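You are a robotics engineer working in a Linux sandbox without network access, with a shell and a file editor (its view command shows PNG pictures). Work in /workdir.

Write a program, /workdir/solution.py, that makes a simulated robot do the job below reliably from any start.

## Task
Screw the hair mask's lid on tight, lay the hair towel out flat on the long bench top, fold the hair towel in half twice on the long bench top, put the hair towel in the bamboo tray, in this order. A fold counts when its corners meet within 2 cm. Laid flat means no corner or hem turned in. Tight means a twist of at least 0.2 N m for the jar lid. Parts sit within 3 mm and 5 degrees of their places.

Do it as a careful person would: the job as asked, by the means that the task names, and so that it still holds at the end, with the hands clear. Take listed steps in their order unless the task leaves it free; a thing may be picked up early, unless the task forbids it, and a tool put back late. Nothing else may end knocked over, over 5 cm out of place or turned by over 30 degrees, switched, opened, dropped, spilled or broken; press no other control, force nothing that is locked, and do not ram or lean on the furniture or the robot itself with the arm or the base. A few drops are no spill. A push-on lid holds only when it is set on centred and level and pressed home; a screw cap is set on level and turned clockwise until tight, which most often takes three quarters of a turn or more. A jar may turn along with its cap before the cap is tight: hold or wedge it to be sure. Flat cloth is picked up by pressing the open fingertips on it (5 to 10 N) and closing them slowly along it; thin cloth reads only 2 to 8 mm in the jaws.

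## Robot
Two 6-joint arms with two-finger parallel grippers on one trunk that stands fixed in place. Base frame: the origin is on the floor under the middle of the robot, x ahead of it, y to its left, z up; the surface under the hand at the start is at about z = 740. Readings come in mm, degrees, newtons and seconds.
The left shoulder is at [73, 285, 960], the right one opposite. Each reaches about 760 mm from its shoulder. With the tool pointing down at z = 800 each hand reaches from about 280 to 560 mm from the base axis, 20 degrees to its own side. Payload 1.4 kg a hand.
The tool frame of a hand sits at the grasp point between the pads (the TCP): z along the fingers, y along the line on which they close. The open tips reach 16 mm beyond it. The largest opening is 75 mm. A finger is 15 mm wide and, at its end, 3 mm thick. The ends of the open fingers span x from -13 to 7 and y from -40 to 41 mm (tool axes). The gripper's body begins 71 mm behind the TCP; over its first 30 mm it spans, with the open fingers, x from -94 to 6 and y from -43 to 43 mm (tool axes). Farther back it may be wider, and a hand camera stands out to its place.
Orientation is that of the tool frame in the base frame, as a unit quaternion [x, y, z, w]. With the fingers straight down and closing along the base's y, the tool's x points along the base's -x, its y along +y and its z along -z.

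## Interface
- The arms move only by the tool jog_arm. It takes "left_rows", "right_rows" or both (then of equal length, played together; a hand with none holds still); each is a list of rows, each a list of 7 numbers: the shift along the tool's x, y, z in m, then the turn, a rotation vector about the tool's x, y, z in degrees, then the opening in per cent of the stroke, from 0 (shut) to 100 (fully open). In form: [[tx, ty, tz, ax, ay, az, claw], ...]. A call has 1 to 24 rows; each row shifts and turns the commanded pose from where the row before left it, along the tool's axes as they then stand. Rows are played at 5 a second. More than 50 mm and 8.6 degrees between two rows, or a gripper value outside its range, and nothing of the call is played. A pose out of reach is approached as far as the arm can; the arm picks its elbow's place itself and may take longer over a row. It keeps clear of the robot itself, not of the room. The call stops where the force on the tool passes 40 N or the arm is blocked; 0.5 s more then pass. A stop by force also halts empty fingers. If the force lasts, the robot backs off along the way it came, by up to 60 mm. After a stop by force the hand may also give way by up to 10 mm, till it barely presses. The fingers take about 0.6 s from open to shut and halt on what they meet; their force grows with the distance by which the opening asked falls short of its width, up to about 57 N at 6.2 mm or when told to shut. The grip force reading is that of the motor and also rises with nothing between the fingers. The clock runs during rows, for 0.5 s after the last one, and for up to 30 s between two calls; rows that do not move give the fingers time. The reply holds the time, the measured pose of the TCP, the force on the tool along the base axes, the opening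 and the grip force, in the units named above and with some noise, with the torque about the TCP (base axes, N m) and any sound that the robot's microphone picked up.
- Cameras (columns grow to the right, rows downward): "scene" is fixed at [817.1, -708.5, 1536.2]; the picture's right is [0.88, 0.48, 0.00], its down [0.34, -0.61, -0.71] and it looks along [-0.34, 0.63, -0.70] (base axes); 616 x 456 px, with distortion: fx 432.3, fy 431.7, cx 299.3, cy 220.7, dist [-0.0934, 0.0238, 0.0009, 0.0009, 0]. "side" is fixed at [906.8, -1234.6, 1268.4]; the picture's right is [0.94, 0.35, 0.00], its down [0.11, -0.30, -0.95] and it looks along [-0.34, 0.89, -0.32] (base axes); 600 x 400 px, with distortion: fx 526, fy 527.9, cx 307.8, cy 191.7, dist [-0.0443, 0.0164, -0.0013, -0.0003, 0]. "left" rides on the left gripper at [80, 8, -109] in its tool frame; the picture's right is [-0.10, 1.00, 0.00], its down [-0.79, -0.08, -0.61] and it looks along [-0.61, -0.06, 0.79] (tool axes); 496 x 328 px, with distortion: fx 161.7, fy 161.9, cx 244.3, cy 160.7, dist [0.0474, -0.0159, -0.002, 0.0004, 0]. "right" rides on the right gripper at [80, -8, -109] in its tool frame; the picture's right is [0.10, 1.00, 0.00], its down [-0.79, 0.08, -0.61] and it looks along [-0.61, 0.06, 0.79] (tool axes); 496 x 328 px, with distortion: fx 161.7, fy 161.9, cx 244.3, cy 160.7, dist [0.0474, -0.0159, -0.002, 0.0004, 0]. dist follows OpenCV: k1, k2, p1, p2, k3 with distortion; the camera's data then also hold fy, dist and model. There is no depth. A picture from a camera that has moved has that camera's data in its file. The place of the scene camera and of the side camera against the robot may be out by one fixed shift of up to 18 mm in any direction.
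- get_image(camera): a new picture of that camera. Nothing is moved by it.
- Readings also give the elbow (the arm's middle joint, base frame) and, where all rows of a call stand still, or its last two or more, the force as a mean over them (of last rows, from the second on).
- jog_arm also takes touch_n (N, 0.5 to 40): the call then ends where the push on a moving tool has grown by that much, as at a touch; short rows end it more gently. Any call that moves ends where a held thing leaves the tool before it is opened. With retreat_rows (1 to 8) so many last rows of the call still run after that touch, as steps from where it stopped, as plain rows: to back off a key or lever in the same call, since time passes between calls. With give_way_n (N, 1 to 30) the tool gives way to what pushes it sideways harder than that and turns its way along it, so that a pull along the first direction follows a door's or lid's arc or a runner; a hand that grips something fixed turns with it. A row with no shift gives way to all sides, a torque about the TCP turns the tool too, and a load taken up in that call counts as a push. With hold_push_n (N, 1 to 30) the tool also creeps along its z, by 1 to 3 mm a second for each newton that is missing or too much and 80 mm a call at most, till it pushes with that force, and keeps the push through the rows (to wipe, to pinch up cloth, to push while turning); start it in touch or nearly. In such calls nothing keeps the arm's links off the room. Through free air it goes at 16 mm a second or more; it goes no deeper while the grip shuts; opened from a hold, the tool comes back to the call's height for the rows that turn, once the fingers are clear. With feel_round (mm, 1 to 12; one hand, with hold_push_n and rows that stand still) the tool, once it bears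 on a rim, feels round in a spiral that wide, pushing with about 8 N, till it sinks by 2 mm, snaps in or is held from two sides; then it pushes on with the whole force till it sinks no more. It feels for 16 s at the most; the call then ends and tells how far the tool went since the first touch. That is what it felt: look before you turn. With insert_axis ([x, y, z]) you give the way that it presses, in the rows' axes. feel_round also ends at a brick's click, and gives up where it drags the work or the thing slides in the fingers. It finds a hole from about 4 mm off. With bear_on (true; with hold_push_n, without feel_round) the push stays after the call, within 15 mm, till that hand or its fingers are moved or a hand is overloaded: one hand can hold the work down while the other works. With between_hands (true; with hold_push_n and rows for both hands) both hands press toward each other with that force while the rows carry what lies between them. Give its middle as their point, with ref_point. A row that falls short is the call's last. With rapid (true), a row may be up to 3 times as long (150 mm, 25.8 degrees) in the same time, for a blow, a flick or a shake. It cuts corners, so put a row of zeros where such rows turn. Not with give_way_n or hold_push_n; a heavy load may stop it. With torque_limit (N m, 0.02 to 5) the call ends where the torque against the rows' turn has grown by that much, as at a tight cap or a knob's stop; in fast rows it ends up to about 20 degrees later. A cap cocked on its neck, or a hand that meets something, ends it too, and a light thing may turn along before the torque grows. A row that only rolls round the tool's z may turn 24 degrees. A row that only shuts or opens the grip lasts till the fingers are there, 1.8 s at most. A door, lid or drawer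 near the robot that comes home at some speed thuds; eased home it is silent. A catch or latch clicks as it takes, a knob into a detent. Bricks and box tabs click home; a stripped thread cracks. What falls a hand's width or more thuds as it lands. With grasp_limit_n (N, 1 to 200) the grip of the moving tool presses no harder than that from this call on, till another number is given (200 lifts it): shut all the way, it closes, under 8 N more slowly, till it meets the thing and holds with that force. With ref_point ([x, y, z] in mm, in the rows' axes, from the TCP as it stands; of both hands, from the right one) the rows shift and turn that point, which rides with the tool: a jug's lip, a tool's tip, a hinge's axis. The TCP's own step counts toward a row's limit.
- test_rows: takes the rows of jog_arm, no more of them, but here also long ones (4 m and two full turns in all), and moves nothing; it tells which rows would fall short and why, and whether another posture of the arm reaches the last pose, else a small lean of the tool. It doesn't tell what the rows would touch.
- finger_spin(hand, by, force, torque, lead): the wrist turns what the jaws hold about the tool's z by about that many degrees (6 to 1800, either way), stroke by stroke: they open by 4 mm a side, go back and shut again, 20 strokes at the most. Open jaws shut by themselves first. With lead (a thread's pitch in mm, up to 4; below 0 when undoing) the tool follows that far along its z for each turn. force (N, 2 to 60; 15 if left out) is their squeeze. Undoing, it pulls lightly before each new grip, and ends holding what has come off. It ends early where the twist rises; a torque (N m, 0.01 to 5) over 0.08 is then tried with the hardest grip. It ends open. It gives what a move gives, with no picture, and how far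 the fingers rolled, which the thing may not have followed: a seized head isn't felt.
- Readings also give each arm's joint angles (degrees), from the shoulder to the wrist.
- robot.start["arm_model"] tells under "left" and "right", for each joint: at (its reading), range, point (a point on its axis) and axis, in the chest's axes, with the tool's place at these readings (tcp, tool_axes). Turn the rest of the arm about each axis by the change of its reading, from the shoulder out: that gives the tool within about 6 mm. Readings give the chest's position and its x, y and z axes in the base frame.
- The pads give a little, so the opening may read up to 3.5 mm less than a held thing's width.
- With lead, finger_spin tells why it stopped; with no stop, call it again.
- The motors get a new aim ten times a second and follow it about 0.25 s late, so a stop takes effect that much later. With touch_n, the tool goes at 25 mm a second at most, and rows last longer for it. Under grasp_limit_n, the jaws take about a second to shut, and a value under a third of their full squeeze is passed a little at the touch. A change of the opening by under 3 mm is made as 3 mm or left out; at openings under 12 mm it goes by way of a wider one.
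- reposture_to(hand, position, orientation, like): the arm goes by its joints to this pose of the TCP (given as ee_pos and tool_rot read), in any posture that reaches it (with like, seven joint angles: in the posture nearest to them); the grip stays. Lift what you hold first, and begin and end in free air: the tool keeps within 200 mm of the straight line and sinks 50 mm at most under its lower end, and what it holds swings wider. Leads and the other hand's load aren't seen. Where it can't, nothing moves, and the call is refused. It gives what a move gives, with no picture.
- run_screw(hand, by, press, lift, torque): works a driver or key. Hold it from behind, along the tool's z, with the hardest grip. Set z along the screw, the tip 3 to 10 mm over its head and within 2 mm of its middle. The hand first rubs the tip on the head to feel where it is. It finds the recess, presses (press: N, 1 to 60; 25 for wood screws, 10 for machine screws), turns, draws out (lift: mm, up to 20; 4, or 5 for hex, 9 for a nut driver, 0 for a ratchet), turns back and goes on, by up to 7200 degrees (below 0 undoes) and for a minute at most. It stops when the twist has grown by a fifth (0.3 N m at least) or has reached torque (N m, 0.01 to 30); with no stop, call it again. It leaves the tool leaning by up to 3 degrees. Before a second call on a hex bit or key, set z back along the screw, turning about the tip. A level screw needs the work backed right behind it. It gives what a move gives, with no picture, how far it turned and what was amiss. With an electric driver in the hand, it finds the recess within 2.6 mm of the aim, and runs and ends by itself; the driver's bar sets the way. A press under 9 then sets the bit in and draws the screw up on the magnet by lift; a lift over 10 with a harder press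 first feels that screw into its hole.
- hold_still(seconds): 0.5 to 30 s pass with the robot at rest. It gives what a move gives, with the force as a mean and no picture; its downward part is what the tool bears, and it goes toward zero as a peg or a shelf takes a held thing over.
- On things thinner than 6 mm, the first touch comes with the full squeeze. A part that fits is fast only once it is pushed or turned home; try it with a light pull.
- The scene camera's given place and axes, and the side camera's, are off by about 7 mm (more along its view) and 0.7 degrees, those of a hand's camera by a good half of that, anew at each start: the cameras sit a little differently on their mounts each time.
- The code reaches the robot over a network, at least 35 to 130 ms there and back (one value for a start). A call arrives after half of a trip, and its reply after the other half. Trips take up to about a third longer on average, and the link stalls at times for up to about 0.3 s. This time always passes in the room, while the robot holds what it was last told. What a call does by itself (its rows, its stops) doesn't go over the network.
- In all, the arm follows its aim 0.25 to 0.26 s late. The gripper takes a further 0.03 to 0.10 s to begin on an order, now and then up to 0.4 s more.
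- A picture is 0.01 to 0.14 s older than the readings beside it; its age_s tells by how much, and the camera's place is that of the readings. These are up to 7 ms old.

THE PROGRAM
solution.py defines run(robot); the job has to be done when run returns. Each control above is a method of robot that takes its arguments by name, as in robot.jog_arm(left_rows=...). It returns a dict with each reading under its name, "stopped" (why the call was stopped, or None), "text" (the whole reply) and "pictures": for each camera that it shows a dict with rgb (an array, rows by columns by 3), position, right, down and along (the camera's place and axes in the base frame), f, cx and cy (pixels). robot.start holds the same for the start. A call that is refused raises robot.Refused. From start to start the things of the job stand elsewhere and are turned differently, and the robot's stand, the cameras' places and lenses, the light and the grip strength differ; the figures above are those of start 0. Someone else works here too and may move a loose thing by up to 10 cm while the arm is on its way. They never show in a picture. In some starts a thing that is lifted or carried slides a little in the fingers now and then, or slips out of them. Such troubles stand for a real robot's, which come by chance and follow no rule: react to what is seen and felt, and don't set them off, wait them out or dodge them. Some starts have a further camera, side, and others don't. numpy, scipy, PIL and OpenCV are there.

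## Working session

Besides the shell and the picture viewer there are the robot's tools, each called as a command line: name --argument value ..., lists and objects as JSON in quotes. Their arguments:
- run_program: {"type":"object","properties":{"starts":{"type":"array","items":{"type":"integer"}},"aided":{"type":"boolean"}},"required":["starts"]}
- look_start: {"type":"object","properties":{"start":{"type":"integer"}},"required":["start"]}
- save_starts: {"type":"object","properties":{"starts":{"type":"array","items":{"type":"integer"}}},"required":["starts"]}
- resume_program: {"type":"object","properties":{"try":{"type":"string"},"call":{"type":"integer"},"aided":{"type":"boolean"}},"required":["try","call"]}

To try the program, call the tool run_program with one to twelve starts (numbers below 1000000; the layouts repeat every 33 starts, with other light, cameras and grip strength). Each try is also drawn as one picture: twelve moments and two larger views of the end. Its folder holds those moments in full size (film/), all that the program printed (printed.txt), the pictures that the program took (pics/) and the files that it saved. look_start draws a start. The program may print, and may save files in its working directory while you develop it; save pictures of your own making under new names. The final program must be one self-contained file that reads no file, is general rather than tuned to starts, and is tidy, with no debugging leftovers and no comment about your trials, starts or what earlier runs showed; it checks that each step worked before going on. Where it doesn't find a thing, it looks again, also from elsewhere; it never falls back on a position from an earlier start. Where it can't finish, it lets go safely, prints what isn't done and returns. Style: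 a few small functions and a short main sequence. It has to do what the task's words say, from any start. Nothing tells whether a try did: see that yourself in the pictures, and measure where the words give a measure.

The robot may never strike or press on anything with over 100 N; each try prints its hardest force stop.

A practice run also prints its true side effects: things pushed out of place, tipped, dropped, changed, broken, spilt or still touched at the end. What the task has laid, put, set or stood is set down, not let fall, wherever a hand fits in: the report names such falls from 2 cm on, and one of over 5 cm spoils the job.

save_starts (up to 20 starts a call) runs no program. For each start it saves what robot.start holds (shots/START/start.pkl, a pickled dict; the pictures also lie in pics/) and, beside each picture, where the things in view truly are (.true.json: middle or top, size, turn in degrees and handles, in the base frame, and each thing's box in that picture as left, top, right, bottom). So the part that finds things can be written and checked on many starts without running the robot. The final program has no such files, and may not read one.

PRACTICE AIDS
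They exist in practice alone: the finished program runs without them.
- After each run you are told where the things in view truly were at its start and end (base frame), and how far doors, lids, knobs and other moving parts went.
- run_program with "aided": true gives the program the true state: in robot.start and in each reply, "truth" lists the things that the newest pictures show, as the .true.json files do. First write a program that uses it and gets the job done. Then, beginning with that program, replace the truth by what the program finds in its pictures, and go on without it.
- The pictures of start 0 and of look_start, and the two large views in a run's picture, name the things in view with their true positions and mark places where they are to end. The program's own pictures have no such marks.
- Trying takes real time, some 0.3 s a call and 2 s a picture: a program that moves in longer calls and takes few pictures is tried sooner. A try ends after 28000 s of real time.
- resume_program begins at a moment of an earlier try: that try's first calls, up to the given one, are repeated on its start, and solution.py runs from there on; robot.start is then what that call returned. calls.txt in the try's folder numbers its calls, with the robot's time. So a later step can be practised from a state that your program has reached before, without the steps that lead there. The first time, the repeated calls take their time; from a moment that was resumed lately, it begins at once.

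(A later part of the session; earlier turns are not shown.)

```bash
cd /workdir/dev; wc -l src/*; cat src/f_fold.py
```

```text
  345 src/a_core.py
  344 src/b_sight.py
  130 src/c_room.py
  303 src/d_jar.py
  386 src/e_towel.py
  362 src/f_fold.py
   61 src/g_main.py
 1931 total


# ----------------------------------------------------------------- the folds

INSET = 13.0
FLAP = 43.0
LEAN = 15
GRIP_DEPTH = 52.0
STRIP_WIDTH = 131.0
PACKET = np.array([156.0, 244.0])


def leaned(arm, point, tool, toward, least=0):
    """The pose with the fingers swung toward this side by the least angle that the arm reaches."""
    for lean in range(least, least + 76, 2):
        swung = rotation(lean * np.cross(toward, UP)) @ tool
        if arm.reaches(point, swung):
            return point, swung
    raise Trouble('the %s hand cannot reach %s' % (arm.name, point.round()))


def towel_end(room, arm, box, side):
    """The near edge, the far edge and the hem at one end of the box, in its axes, as the hand sees them."""
    folded = box.size[0] < 0.75 * WIDTH
    patch = Patch(room, [room.look(arm.name)], box.point([0, side * box.size[1] / 2]), 220, 8 if folded else 4)
    across, along = ((patch.points - box.centre) @ box.axes * [1, side]).T
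    if len(along) < 300:
        raise Trouble('the towel is not where it was laid')
    near, far = np.percentile(across[along > np.percentile(along, 99.5) - 40], [0.3, 99.7])
    lines = np.linspace(far - 50 if folded else near, far, 11)[1:-1]
    hem = np.median([along[abs(across - line) < 3].max(initial=0) for line in lines])
    if folded:
        far = across[abs(along - hem + 15) < 10].max(initial=far - 20)
    return near, far, side * hem


def jaws_lengthwise(arm, box):
    """The tilt and the yaw for a pinch at the middle of the hand's short hem, with the jaws along that hem."""
    point = box.point([0, arm.sign * (LENGTH / 2 - INSET)])
    choices = [(least_tilt(arm, point, yaw), yaw) for yaw in (box.yaw - 90, box.yaw + 90)]
    return min(choices, key=lambda choice: choice[0] + abs(wrap(choice[1] - bearing(point - arm.base))) / 10)


def draw_nearer(room, box):
    """Pull the flat towel toward the robot, if the middles of its short hems are hard to reach."""
    body = room.body
    for way in range(0, 71, 5):
        nearer = Shape(box.point([-way, 0]), box.yaw, box.size)
        if max(jaws_lengthwise(arm, nearer)[0] for arm in body.arms) <= 20:
            break
    if not way:
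        return box
    log('draw nearer',way)
    hem, shift = Shape(box.point([-WIDTH / 2, 0]), box.yaw), -(way + 12) * box.axes[:, 0]
    if take_hem(room, hem, -1):
        carry(body, {arm: [arm.shifted(share * shift + 12 * UP) for share in (0.3, 1)] for arm in body.arms}, 60)
    release(body, {arm: -inward(arm, hem) for arm in body.arms}, JAWS)
    TW('drawn')
    return Shape(box.centre + shift, box.yaw, box.size)


def strip_place(room, box):
    """Where the towel is to lie after its first fold: near, and with room for a hand at either end."""
    def cost(strip):
        total = norm(strip.centre - box.point([-55, 0])) + 2 * abs(strip.yaw - box.yaw) + 6 * room.crowding(strip)
        for arm in room.body.arms:
            end = strip.point([-WIDTH / 4, arm.sign * LENGTH / 2])
            total += 4 * max(345 - end[0], 0) + 3 * max(norm(flat(end - arm.base)) - 440, 0)
        return total

    return min((Shape(box.point([x, y]), box.yaw + turned, (WIDTH / 2, LENGTH))
                for x in range(-105, 41, 10) for y in range(-60, 61, 10) for turned in range(-15, 16, 5)), key=cost)


def pinch_middle(room, arm, box):
    """Pinch the middle of the hand's short hem, so that the camera shows as much cloth on either side."""
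    def excess():
        near, far, _ = towel_end(room, arm, box, arm.sign)
        log('   edges %.0f %.0f'%(near,far))
        return near + far - 2 * (arm.tip - box.centre) @ box.axes[:, 0]

    body, yaw, still = room.body, jaws_lengthwise(arm, box)[1], np.zeros(3)
    near, far, hem = towel_end(room, arm, box, arm.sign)
    log('  first',arm.name,'%.0f %.0f hem %.0f'%(near,far,hem))
    if far - near < WIDTH - 16:
        raise Trouble('a hem of the towel is turned in')
    across, inset, bias = (near + far) / 2 + 4, INSET, 4.0
    for attempt in range(8):
        place = {arm: (box.point([across, hem - arm.sign * inset]), yaw, still)}
        touch(body, place, 40)
        miss = excess() / 2 + bias
        log('  touch',arm.name,'miss %.1f'%miss)
        across += np.clip(miss, -10, 10)
        if abs(miss) > 2.5 + attempt / 2:
            body.move({arm: arm.shifted(20 * UP)})
            continue
        if gather(body, place):
            skew = excess()
            log('  after',arm.name,'skew %.0f'%skew); LOC(box,'tried')
            if abs(skew + 2) < 11 + attempt:
                return
            across, bias = across + skew / 6, bias + skew / 6
        else:
            inset += 5
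        release(body, {arm: still}, 60)
    raise Trouble('the towel could not be pinched at its middle')


def check_strip(room, strip):
    """Look at both ends of the strip. Returns where it lies, if it is no wider than a neat fold."""
    body, corners = room.body, []
    body.move({arm: view(arm, strip.point([0, arm.sign * (LENGTH / 2 - 30)]), 150) for arm in body.arms})
    for arm in body.arms:
        near, far, hem = towel_end(room, arm, strip, arm.sign)
        log('  strip end',arm.name,'%.0f %.0f hem %.0f width %.0f'%(near,far,hem,far-near))
        if not -12 < far - near - STRIP_WIDTH < 11 + room.slack:
            LOC(strip,'the first fold'); PAIRS(strip)
            raise Trouble('the corners do not meet after the first fold')
        corners.append(strip.point([far - WIDTH / 4, hem]))
    LOC(strip,'the first fold'); PAIRS(strip)
    return Shape(np.mean(corners, 0), bearing(corners[0] - corners[1]) - 90, strip.size)


def check_packet(room, picture, expected, when):
    """The rectangle of the towel folded twice, if its layers lie on one another."""
    box, dent = outline(room, [picture], expected)
    log('CHECK',when,box.size,'dent %.0f'%dent,'at',(box.centre-expected.centre)@expected.axes,'%.1f'%(box.yaw-expected.yaw)); LOC(expected,when); PAIRS(box)
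    if dent > 35 or any(box.size > PACKET + room.slack) or any(box.size < PACKET - 40):
        raise Trouble('the corners do not meet ' + when)
    return box


def fold_lengthwise(room, box):
    """Lift the towel by its midline and lay it down so that both halves trail. Returns the strip."""
    body, strip = room.body, strip_place(room, box)
    box = draw_nearer(room, box)
    body.move({arm: over(arm, (box.point([0, arm.sign * (LENGTH / 2 - INSET)]), jaws_lengthwise(arm, box)[1], 0), 40)
               for arm in body.arms}, opening=40)
    for arm in body.arms:
        pinch_middle(room, arm, box)
    LOC(box,'pinched')
    half = (body.left.tip - body.right.tip) @ box.axes[:, 1] / 2 + 3
    start = Shape((body.left.tip + body.right.tip) / 2, box.yaw)
    crease = Shape(strip.point([-WIDTH / 4, 0]), strip.yaw)
    tools = {arm: turn(2, -box.yaw) @ arm.goal()[1] for arm in body.arms}

    def routes(*stops):
        return {arm: [leaned(arm, at(line.point([x, half * arm.sign]), height), turn(2, line.yaw) @ tools[arm],
                             line.axes[:, 0], lean) for line, x, height, lean in stops] for arm in body.arms}

    carry(body, routes((start, 0, 50, 0), (start, 20, 150, 15), (crease, 210, 150, 25)))
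    LOC(box,'up')
    body.move(routes((crease, 200, 132, 25), (crease, 100, 100, 40)), speed=100)
    body.move(routes((crease, 60, 70, 45), (crease, 20, 25, 45), (crease, 0, 16, 45)), speed=100)
    body.settle(body.arms)
    LOC(box,'over')
    body.set_grip({arm: 22 for arm in body.arms}, 4)
    body.move({arm: leaned(arm, arm.goal()[0] - 55 * arm.goal()[1][:, 2], arm.goal()[1], -strip.axes[:, 0])
               for arm in body.arms}, speed=100)
    return check_strip(room, strip)


def tipped(box, tilt, lean):
    """The tool with its jaws along the box, and its top leaning toward the box's left end."""
    return rotation(-lean * box.axes[:, 0]) @ leaning(box.yaw, tilt)


def tipped_pose(arm, point, box, least, lean):
    """The tipped hand at this point, with the least tilt or as much more as the reach needs."""
    for tilt in range(least, 61):
        if arm.reaches(point, tipped(box, tilt, lean)):
            return point, tipped(box, tilt, lean)
    raise Trouble('the %s hand cannot reach %s' % (arm.name, point.round()))


def sweep(arm, box, side, pin, least, thickness, most):
    """Poses for jaws that close with one finger on the pin, atop the layers, and the other on the bench beyond."""
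    for tilt in range(least, 46):
        poses = []
        for gap, height in (arm.grip, 45), (arm.grip, 24), (arm.grip, 0), (50, 0), (32, 0), (18, 0), (thickness + 4, 0):
            tool = tipped(box, tilt, side * min(np.degrees(np.arcsin((thickness + 1.5) / gap)), most))
            pinning = at(pin, thickness + height + 8 * np.sin(np.radians(tilt)))
            poses.append((pinning + side * gap / 2 * tool[:, 1], tool))
        if all(arm.reaches(*pose) for pose in poses):
            return poses, tilt
    raise Trouble('the %s hand cannot reach the towel' % arm.name)


def straddle(room, arm, box, side, least, depth, thickness, most, out=None):
    """Grip all the layers at one end of the box: one finger pins them while the other sweeps their hems up.

    The grip is near the corners, or midway across. Returns the hand's tilt and its distance from the far edge.
    """
    body, outward = room.body, side * box.axes[:, 1]
    end = box.point([out - WIDTH / 4 if out else box.size[0] / 2 - GRIP_DEPTH, side * box.size[1] / 2])
    arm.grip = min(depth + 18, 75)
    for _ in range(4):
        tilt = sweep(arm, box, side, end - depth * outward, least, thickness, most)[1]
        body.move({arm: arm.pose(at(end - 10 * outward - 35 * box.axes[:, 0], 75), tilt, yaw=box.yaw)})
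        near, far, hem = towel_end(room, arm, box, side)
        last, end = end, box.point([near + out if out else far - GRIP_DEPTH, hem])
        log('  end',arm.name,'%.0f %.0f hem %.0f'%(near,far,hem))
        if norm(end - last) < 25:
            break
    poses, tilt = sweep(arm, box, side, end - depth * outward, least, thickness, most)
    body.move({arm: poses[:2]}, speed=120)
    body.settle([arm], 2.0)
    body.move({arm: poses[2]}, speed=25)
    LOC(box,'touch')
    body.press([arm], 6)
    LOC(box,'down')
    for pose, opening in zip(poses[3:], (50, 32, 18, thickness + 8)):
        body.move({arm: pose}, push=6, opening=opening, rows=4)
    body.set_grip({arm: 0}, 3, 5)
    LOC(box,'straddled')
    return tilt, far - (arm.tip - box.centre) @ box.axes[:, 0]


def fold_plan(room, strip, side):
    """The hand for the second fold, its tilt, and how far it first drags the strip to get the other end in reach."""
    def place(along, height):
        return at(strip.point([WIDTH / 4 - GRIP_DEPTH, side * along]), height)

    carrier, plans = room.nearest(room.tray.centre), []
    for arm, drag in itertools.product(room.body.arms, range(0, 161, 20)):
        stops = (-185, 5, -LEAN), (-185 - drag, 45, 0), (200 - drag, 22, LEAN)
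        tilt = next((tilt for tilt in range(41) if all(
            arm.reaches(place(along, height), tipped(strip, tilt, side * lean)) for along, height, lean in stops)), np.inf)
        plans.append((tilt + least_tilt(carrier, place(190 - drag, 0), strip.yaw) + drag / 20, arm, tilt, drag))
    cost, *plan = min(plans, key=lambda plan: plan[0])
    if cost == np.inf:
        raise Trouble('no hand reaches both ends of the towel')
    return plan


def fold_across(room, strip, side):
    """Carry one end of the strip over onto the end on this side. Returns the packet."""
    body, along = room.body, side * strip.axes[:, 1]
    arm, tilt, drag = fold_plan(room, strip, side)
    body.move({body.other(arm): parked(body.other(arm))})
    tilt, inside = straddle(room, arm, strip, -side, tilt, 42, 5, LEAN)
    log('  plan',arm.name,'tilt',tilt,'drag',drag,'inside %.0f'%inside)
    strip = Shape(strip.centre - drag * along, strip.yaw, strip.size)

    def route(goal, *stops):
        return {arm: [tipped_pose(arm, at(goal - short * along, height), strip, tilt, side * lean)
                      for short, height, lean in stops]}

    goal = arm.goal()[0] + (2 * (LENGTH / 2 - FLAP) - drag) * along
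    carry(body, route(goal, (360 - drag, 25, -LEAN), (364, 45, -10), (316, 95, 0), (190, 150, 0), (140, 135, 10)))
    for stops in [(70, 95, LEAN)], [(18, 45, LEAN), (0, 22, LEAN)]:
        near, far, hem = towel_end(room, arm, strip, side)
        log('  dest %.0f %.0f hem %.0f'%(near,far,hem)); LOC(strip,'up')
        goal = strip.point([far - inside + 3, hem - side * FLAP])
        carry(body, route(goal, *stops), 90)
    body.settle([arm])
    LOC(strip,'over')
    body.set_grip({arm: 50}, 4)
    body.move(route(goal, (-5, 45, LEAN), (-20, 75, LEAN)), speed=80)
    expected = Shape(strip.point([far - WIDTH / 4, hem - side * LENGTH / 4]), strip.yaw, (WIDTH / 2, LENGTH / 2))
    body.move({arm: view(arm, expected.centre, 200)})
    return check_packet(room, room.look(arm.name), expected, 'after the second fold')


# ---------------------------------------------------------------- the packet

# The hand's way (along the packet from its middle, height) as it lays the hanging packet down and lets go.
LAYING = (-124, 235), (-124, 187), (-69, 160), (1, 95), (41, 36), (56, 20), (69, 20), (83, 20), (83, 110)


def lift_packet(room, arm, packet, side, out=74):
    """Grip all four layers at the open end and lift till the packet hangs.

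    Returns the tool's axes as they would be with the open end toward x.
    """
    outward = side * packet.axes[:, 1]
    straddle(room, arm, packet, side, 0, 62, 10, 30, out)
    start, tool = arm.goal()
    carry(room.body, {arm: [leaned(arm, at(start - back * outward, height), tool, unit(flat(start - arm.base)))
                            for back, height in ((2, 30), (16, 120), (36, 235))]})
    LOC(packet,'up')
    return turn(2, -bearing(outward)) @ tool


def laying_way(arm, tool, place, side, toward):
    """The poses that lay the hanging packet on the place, and how far the hand must swing to reach them."""
    outward, poses = side * place.axes[:, 1], []
    for along, height in LAYING:
        point, held = at(place.centre + along * outward, height), turn(2, bearing(outward)) @ tool
        roll = wrap(yaw_of(held) - bearing(point - arm.base))
        try:
            poses.append(leaned(arm, point, turn(2, np.clip(roll, -105, 105) - roll) @ held, toward))
        except Trouble:
            return None, np.inf
    return poses, max(norm(rotation_vector(pose[1] @ held.T)) for pose in poses[1:-1])


def best_way(choices):
    """Of (cost, place, poses), the poses and the place that cost least."""
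    cost, place, poses = min(choices, key=lambda choice: choice[0])
    if cost == np.inf:
        raise Trouble('the place for the towel is out of reach')
    return poses, place


def bench_way(room, arm, tool, packet, side):
    """The way to lay the packet on the bench again, near its old place."""
    choices = []
    for x, y in itertools.product(range(-75, 1, 25), range(-60, 91, 30)):
        place = Shape(packet.point([x, side * y]), packet.yaw, (WIDTH / 2, LENGTH / 2))
        poses, swing = laying_way(arm, tool, place, side, unit(flat(place.point([0, -124 * side]) - arm.base)))
        cramped = room.crowding(place) + max(370 - place.point([0, side * LENGTH / 4])[0], 0)
        choices.append((swing + norm([x, y]) / 20 + 2 * cramped, place, poses))
    return best_way(choices)


def tray_way(room, arm, tool, side):
    """The way to lay the packet in the tray, with its open end away from the arm."""
    tray, choices = room.tray, []
    axis = bearing(tray.centre - arm.base) + wrap(tray.yaw - bearing(tray.centre - arm.base), 180)
    for turned, shift in itertools.product(range(-12, 13, 4), range(-20, 21, 10)):
        place = Shape(tray.centre + shift * heading(axis), axis + turned - 90 * side, (WIDTH / 2, LENGTH / 2))
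        poses, swing = laying_way(arm, tool, place, side, heading(axis + turned))
        cramped = max(240 - norm(flat(place.point([0, -124 * side]) - arm.base)), 0)
        choices.append((abs(turned) + abs(shift) / 3 + cramped + swing / 2, place, poses))
    return best_way(choices)


def lay_packet(room, arm, poses, place):
    """Draw the hanging packet down, let go and take a picture of it."""
    body = room.body
    carry(body, {arm: poses[:-3]}, 100)
    body.settle([arm])
    LOC(place,'over')
    body.move({arm: poses[-3]}, 60, opening=40, rows=8)
    body.move({arm: poses[-2]}, 60, opening=70, rows=3)
    body.move({arm: [poses[-1], view(arm, place.centre, 200)]}, speed=120)
    return room.look(arm.name)


def square_up(room, packet, side):
    """The outer layer of a fold falls short. Hanging the packet and laying it down again evens its layers."""
    body, arm = room.body, room.nearest(room.tray.centre)
    body.move({body.other(arm): parked(body.other(arm))})
    poses, place = bench_way(room, arm, lift_packet(room, arm, packet, side), packet, side)
    log('  bench way',(place.centre-packet.centre)@packet.axes,[round(tilt_of(t)) for p,t in poses])
    return check_packet(room, lay_packet(room, arm, poses, place), place, 'on the bench')


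def put_in_tray(room, packet, side):
    """Lift the packet by its open end and lay it in the tray."""
    body, arm = room.body, room.nearest(room.tray.centre)
    body.move({arm: view(arm, room.tray.centre, 220)})
    room.follow_tray(room.look(arm.name))
    tool = lift_packet(room, arm, packet, side)
    carry(body, {arm: tray_way(room, arm, tool, side)[0][0]})
    room.follow_tray(room.look(arm.name))
    poses, place = tray_way(room, arm, tool, side)
    picture = lay_packet(room, arm, poses, place)
    room.follow_tray(picture)
    if room.tray.outside(check_packet(room, picture, place, 'in the tray').outline(8)[0]).max() > 0:
        raise Trouble('the towel hangs over the rim of the tray')
```

```bash
cd /workdir/dev; cat src/g_main.py; cat job_all.py; cat pk.py
```

```text
# ------------------------------------------------------------------- the job

def tidy_towel(room, again):
    """Lay the towel flat, fold it twice and put it in the tray."""
    room.find_towel()
    room.site, room.slack = find_site(room), 2 * again
    sheet = lay_flat(room, folded=again > 0)
    log('FLAT',G['S'].n)
    side = np.sign((room.tray.centre - sheet.centre) @ sheet.axes[:, 1])
    strip = fold_lengthwise(room, sheet)
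    log('FOLD1',G['S'].n)
    packet = square_up(room, fold_across(room, strip, side), side)
    log('FOLD2',G['S'].n)
    put_in_tray(room, packet, side)
    log('TRAY',G['S'].n)


def withdraw(room):
    """Set down whatever the hands hold, let go and take the hands away."""
    body = room.body
    for arm in body.arms:
        arm.rest()
    for arm in sorted(body.arms, key=lambda arm: bool(arm.load or has_cloth(arm))):
        if arm.load and holds(arm, arm.load[0]):
            set_down(room, arm, room.free_spot(arm, arm.tip, arm.load[0]))
        elif room.site and has_cloth(arm) and not has_cloth(body.other(arm)):
            spot = room.site.point([-60, 170 * arm.sign])
            body.move({arm: [arm.shifted(60 * UP), arm.pose(at(spot, 250), 10), arm.pose(at(spot, 30), 10)]})
        elif has_cloth(arm):
            body.move({arm: arm.pose(at(arm.tip, 30), 10) for arm in body.arms}, speed=100)
        arm.load = None
        body.set_grip({arm: 75}, 3)
        body.move({arm: [arm.shifted(70 * UP), parked(arm)]})


def attempt(room, step, tries):
    """Do a step. After any trouble let go, and begin the step anew."""
    for again in range(tries):
        try:
            return step(room, again)
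        except (Trouble, room.robot.Refused) as trouble:
            log('TROUBLE',G['S'].n,trouble); TW('   ')
            withdraw(room)
            if again == tries - 1:
                raise


def run(robot):
    room = Room(robot)
    undone = ['the lid is not screwed on tight', 'the towel is not laid flat, folded twice and put in the tray']
    try:
        room.survey()
        attempt(room, close_jar, 8)
        undone.pop(0)
        attempt(room, stow_jar, 4)
        attempt(room, tidy_towel, 6)
        room.body.move({arm: parked(arm) for arm in room.body.arms})
    except (Trouble, robot.Refused) as trouble:
        print('Stopped, as %s: %s.' % (trouble, '; '.join(undone)))
import sys; sys.path.insert(0,'/workdir/dev')
import dv,jp,traceback
def run(robot):
    S=dv.Spy(robot); jp.G['S']=S
    init=dv.Room.__init__
    def made(room,r): init(room,r); jp.G['b']=room.body
    dv.Room.__init__=made
    try: dv.run(S)
    except Exception: dv.log('ERROR',*[l.strip()[-90:] for l in traceback.format_exc().split('\n') if 'File' in l or ': ' in l][-4:])
    dv.log('END',S.n,'t %.0f'%S.t)
from tw import *
def packet(S,room,b):
    G['b']=b; room.places={CLOSED:np.array([250,-560,740.])}; room.slack=30
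    a=b.left; a.grip=75; pic(S,'left','right'); C=S.C(); c=np.array(S.truth['hair towel']['centre'])
    box=Shape(c,bearing(C.mean(0)-c)-62,(131,218))
    b.move({b.right:parked(b.right),a:view(a,box.centre,200)})
    box=outline(room,[room.look(a.name)],box)[0]; state(S,box,'start'); return a,box
def even(room,arm,box,side,out=100,pull=30,high=30):
    b=room.body; o=side*box.axes[:,1]
    straddle(room,arm,box,side,0,62,10,30,out)
    start,tool=arm.goal(); tw_=unit(flat(start-arm.base))
    def way(*st): return {arm:[leaned(arm,at(start+x*o,h),tool,tw_) for x,h in st]}
    carry(b,way((0,high),(pull-15,max(36,high/2)),(pull,20)),100); LOC(box,'over')
    b.move(way((pull+13,20)),60,opening=40,rows=8); b.move(way((pull+27,20)),60,opening=70,rows=3)
    place=Shape(box.centre+pull*o,box.yaw,(131,218))
    b.move({arm:way((pull+27,110))[arm]+[view(arm,place.centre,200)]},speed=120)
    return outline(room,[room.look(arm.name)],place)[0]
def hang(room,arm,box,out):
    poses,place=bench_way(room,arm,lift_packet(room,arm,box,1,out),box,1)
    return outline(room,[lay_packet(room,arm,poses,place)],place)[0]
def tray(S,room,box):
    try: put_in_tray(room,box,1)
    except Trouble as e: log('## trouble',e)
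    state(S,Shape(room.tray.centre,room.tray.yaw-90+180*(np.cos(np.radians(room.tray.yaw))<0),(131,218)),'tray')
def strip_of(S,room,b):
    G['b']=b; room.places={CLOSED:np.array([250,-560,740.])}; room.slack=30
    pic(S,'left'); return check_strip(room,strip_box(S))
def midfold(S,room,strip,side=1,opening=56,end=150,x=0):
    b=room.body; arm=room.nearest(room.tray.centre); al=side*strip.axes[:,1]
    b.move({b.other(arm):parked(b.other(arm))})
    log('strip',strip.centre,strip.yaw); LOC(strip,'before')
    pinch(b,{arm:(strip.point([x,0]),strip.yaw,np.zeros(3))},opening); LOC(strip,'pinched')
    start,tool=arm.goal()
    def way(*st): return {arm:[leaned(arm,at(start+y*al,h),tool,-al,l) for y,h,l in st]}
    carry(b,way((0,60,0),(0,150,0),(-20,265,10),(end-320,265,20))); LOC(strip,'up'); log('lean',rotation_vector(arm.tool@tool.T)); pic(S,arm.name,'right')
    b.move(way((end-310,235,20),(end-190,185,30)),speed=100); LOC(strip,'touched'); pic(S,arm.name)
    b.move(way((end-110,118,40),(end-30,42,45),(end,20,45)),speed=100); b.settle([arm]); LOC(strip,'over')
    b.set_grip({arm:30},4)
    b.move({arm:leaned(arm,arm.goal()[0]-60*arm.goal()[1][:,2],arm.goal()[1],-al)},speed=100)
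    place=Shape(start+(end-95)*al,strip.yaw,(131,218))
    b.move({arm:view(arm,place.centre,200)})
    box=outline(room,[room.look(arm.name)],place)[0]; log('box',box.size,(box.centre-place.centre)@place.axes,box.yaw-place.yaw); LOC(box,'laid')
    return box
def shear(room,arm,box,out=80,extra=30,most=30,high=235,tag='',pull=0):
    """straddle, hang, lay with more lean"""
    b=room.body; o=box.axes[:,1]
    straddle(room,arm,box,1,0,62,10,most,out)
    start,tool=arm.goal(); tw_=unit(flat(start-arm.base)); R=rotation(-extra*box.axes[:,0])
    log('  lean at grip %.0f'%np.degrees(np.arcsin(-tool[:,2]@o)),'gap',arm.gap,'from hem',(start-box.centre)@o-box.size[1]/2)
    def way(*st): return {arm:[leaned(arm,at(start+x*o,h),rotation(-e*extra*box.axes[:,0])@tool,tw_) for x,h,e in st]}
    if high>200:
        carry(b,way((-2,30,0),(-16,120,0),(-36,235,.5)))
        carry(b,way((pull-180,235,.5),(pull-180,187,.5),(pull-125,160,1),(pull-55,95,1),(pull-15,40,1),(pull,24,1)),100)
    else:
        carry(b,way((-2,30,0),(-10,high,.5),(pull-20,max(high/2,30),1),(pull,24,1)),100)
    b.settle([arm]); LOC(box,'over'); pic(S_[0],arm.name)
    p,t=arm.goal()
    b.move({arm:(p+6*UP+5*o,t)},60,opening=36,rows=6)
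    b.move({arm:leaned(arm,arm.goal()[0]-70*t[:,2],t,tw_)},speed=80)
    place=Shape(box.centre+(pull+5)*o,box.yaw,(131,218))
    b.move({arm:[arm.shifted(50*UP),view(arm,place.centre,200)]},speed=120)
    nb=outline(room,[room.look(arm.name)],place)[0]; state(G['S'],nb,tag); log('  box',nb.size,(nb.centre-box.centre)@box.axes,nb.yaw-box.yaw); return nb
class _S:
    def __getitem__(s,i): return G['S']
S_=_S()
def slide(room,arm,strip,side,way=12,push=4,inx=22,iny=30,grip=0):
    b=room.body; o=side*strip.axes[:,1]
    b.move({arm:view(arm,strip.point([30,side*(LENGTH/2-30)]),110)})
    near,far,hem=towel_end(room,arm,strip,side); log('  ends %.0f %.0f %.0f'%(near,far,hem))
    p=strip.point([far-inx,hem-side*iny]); place=(p,strip.yaw,way*o)
    arm.grip=grip
    b.move({arm:[over(arm,place,45),over(arm,place,20)]},speed=130); b.settle([arm],2.0)
    b.move({arm:over(arm,place,10)},speed=25); b.press([arm],push); LOC(strip,'pressed')
    b.move({arm:over(arm,place,10,1)},speed=15,push=push); b.press([arm],push); LOC(strip,'slid')
    b.move({arm:arm.shifted(60*UP)},speed=100); LOC(strip,'left')
def straddle2(room,arm,box,out,back,depth=62,thickness=10,loose=24):
    """like straddle, but the jaws shut with this lean"""
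    body,o=room.body,box.axes[:,1]; side=1
    end=box.point([out-WIDTH/4,box.size[1]/2]); arm.grip=75
    for _ in range(4):
        tilt=sweep(arm,box,1,end-depth*o,0,thickness,30)[1]
        body.move({arm:arm.pose(at(end-10*o-35*box.axes[:,0],75),tilt,yaw=box.yaw)})
        near,far,hem=towel_end(room,arm,box,1); last,end=end,box.point([near+out if out>0 else far+out,hem])
        log('  end %.0f %.0f hem %.0f'%(near,far,hem))
        if norm(end-last)<25: break
    pin=end-depth*o; poses,tilt=sweep(arm,box,1,pin,0,thickness,30)
    body.move({arm:poses[:2]},speed=120); body.settle([arm],2.0); body.move({arm:poses[2]},speed=25); body.press([arm],6)
    for pose,opening in zip(poses[3:],(50,32)): body.move({arm:pose},push=6,opening=opening,rows=4)
    def P_(gap,lean):
        for t in range(tilt,60):
            tool=tipped(box,t,lean); p=at(pin,thickness+8*np.sin(np.radians(t)))+gap/2*tool[:,1]
            if arm.reaches(p,tool): return p,tool
    body.move({arm:P_(loose,back)},push=4,opening=loose,rows=5); LOC(box,'leaned'); pic(G['S'],arm.name)
    body.move({arm:P_(14,back)},push=4,opening=16,rows=3)
    body.set_grip({arm:0},3,4); LOC(box,'straddled'); pic(G['S'],arm.name)
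    return tipped(box,tilt,30)
def even2(room,arm,box,out,back,tag='',**k):
    o=box.axes[:,1]; tool=straddle2(room,arm,box,out,back,**k); start,t0=arm.goal(); tw_=unit(flat(start-arm.base))
    carry(room.body,{arm:[leaned(arm,at(start-x*o,h),t,tw_) for x,h,t in ((2,40,t0),(16,120,leaning(box.yaw,tilt_of(t0)*0)),(36,235,tool))]})
    LOC(box,'up')
    poses,place=bench_way(room,arm,turn(2,-bearing(o))@tool,box,1)
    nb=outline(room,[lay_packet(room,arm,poses,place)],place)[0]
    state(G['S'],nb,tag); log('  box',nb.size,(nb.centre-place.centre)@place.axes,'%.1f'%(nb.yaw-place.yaw)); return nb
def fold2(room,strip,side=1,lean0=15,lean1=50,depth=42,thick=5,gd=52,flap=43,low=22,tag='fold2',pics=True):
    body,along=room.body,side*strip.axes[:,1]; dv.GRIP_DEPTH=gd
    arm,tilt,drag=fold_plan(room,strip,side)
    body.move({body.other(arm):parked(body.other(arm))})
    tilt,inside=straddle(room,arm,strip,-side,tilt,depth,thick,lean0); log('  plan',arm.name,tilt,drag,'inside %.0f'%inside)
    if pics: pic(G['S'],arm.name)
    strip=Shape(strip.centre-drag*along,strip.yaw,strip.size)
    def route(goal,*stops): return {arm:[tipped_pose(arm,at(goal-short*along,h),strip,tilt,side*l) for short,h,l in stops]}
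    goal=arm.goal()[0]+(2*(LENGTH/2-flap)-drag)*along
    carry(body,route(goal,(360-drag,25,-lean0),(364,45,-10),(316,95,lean1*.3),(230,140,lean1),(190,150,lean1),(140,135,lean1)))
    for stops in [(70,95,lean1)],[(18,45,lean1),(0,low,lean1)]:
        near,far,hem=towel_end(room,arm,strip,side); log('  dest %.0f %.0f hem %.0f'%(near,far,hem)); LOC(strip,'up')
        goal=strip.point([far-inside+3,hem-side*flap]); carry(body,route(goal,*stops),90)
    body.settle([arm]); LOC(strip,'over'); log('tilt %.0f'%tilt_of(arm.tool))
    if pics: pic(G['S'],arm.name)
    p,t=arm.goal()
    body.move({arm:(p+4*UP,t)},60,opening=26,rows=4)
    body.move({arm:tipped_pose(arm,p+4*UP-60*t[:,2],strip,tilt,side*lean1)},speed=80)
    expected=Shape(strip.point([far-WIDTH/4,hem-side*LENGTH/4]),strip.yaw,(WIDTH/2,LENGTH/2))
    body.move({arm:[arm.shifted(40*UP),view(arm,expected.centre,200)]})
    box=outline(room,[room.look(arm.name)],expected)[0]; state(G['S'],box,tag); log('  box',box.size)
    body.move({arm:parked(arm)}); shots(room,body.left,box,tag); return box
def shots(room,arm,box,tag):
    """pictures of the corner stack with the truth"""
    S=G['S']; b=room.body; arm.grip=75; pics={}
    for name,(x,y),h,t,yaw in (('top',(-15,-35),75,0,0),('end',(10,-10),70,25,-90),('steep',(15,-35),50,5,-90)):
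        try: b.move({arm:arm.pose(at(box.point(np.array([131,box.size[1]])/2+[x,y]),h),t,yaw=box.yaw+yaw)},spin=45); pics[name]=room.look(arm.name)
        except Trouble as e: log('no view',name)
    n=len(glob.glob('/workdir/dev/cs/*.pkl'))
    for p in pics.values(): p.camera=copy.copy(p.camera); p.camera.arm=copy.deepcopy(p.camera.arm)
    pickle.dump(dict(pics=pics,C=S.C(),box=box,tag='%d %s'%(runno(),tag),bench=room.bench),open('/workdir/dev/cs/%03d.pkl'%n,'wb'))
def nudge(room,arm,box,by,inx=22,iny=9,span=72,push=5,tag='',back=0):
    b=room.body; o=box.axes[:,1]; arm.grip=span
    b.move({arm:arm.pose(at(box.point([box.size[0]/2-60,box.size[1]/2-10]),75),0,yaw=box.yaw)})
    near,far,hem=towel_end(room,arm,box,1); log('  end %.0f %.0f hem %.0f'%(near,far,hem))
    place=(box.point([far-inx,hem-iny-span/2]),box.yaw,-by/2*o)
    b.move({arm:[over(arm,place,55),over(arm,place,35)]},speed=130); b.settle([arm],2.0)
    b.move({arm:over(arm,place,10)},speed=25); b.press([arm],push); LOC(box,'pressed')
    b.move({arm:over(arm,place,10,1)},push=push,opening=span-by,rows=5); b.press([arm],push); LOC(box,'closed')
    if back:
        b.move({arm:over(arm,place,10,1-back/by)},push=push,opening=span-by+back,rows=4); LOC(box,'back')
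    b.move({arm:arm.shifted(60*UP)},speed=60); LOC(box,'left'); pic(G['S'],arm.name); state(G['S'],box,tag)
```

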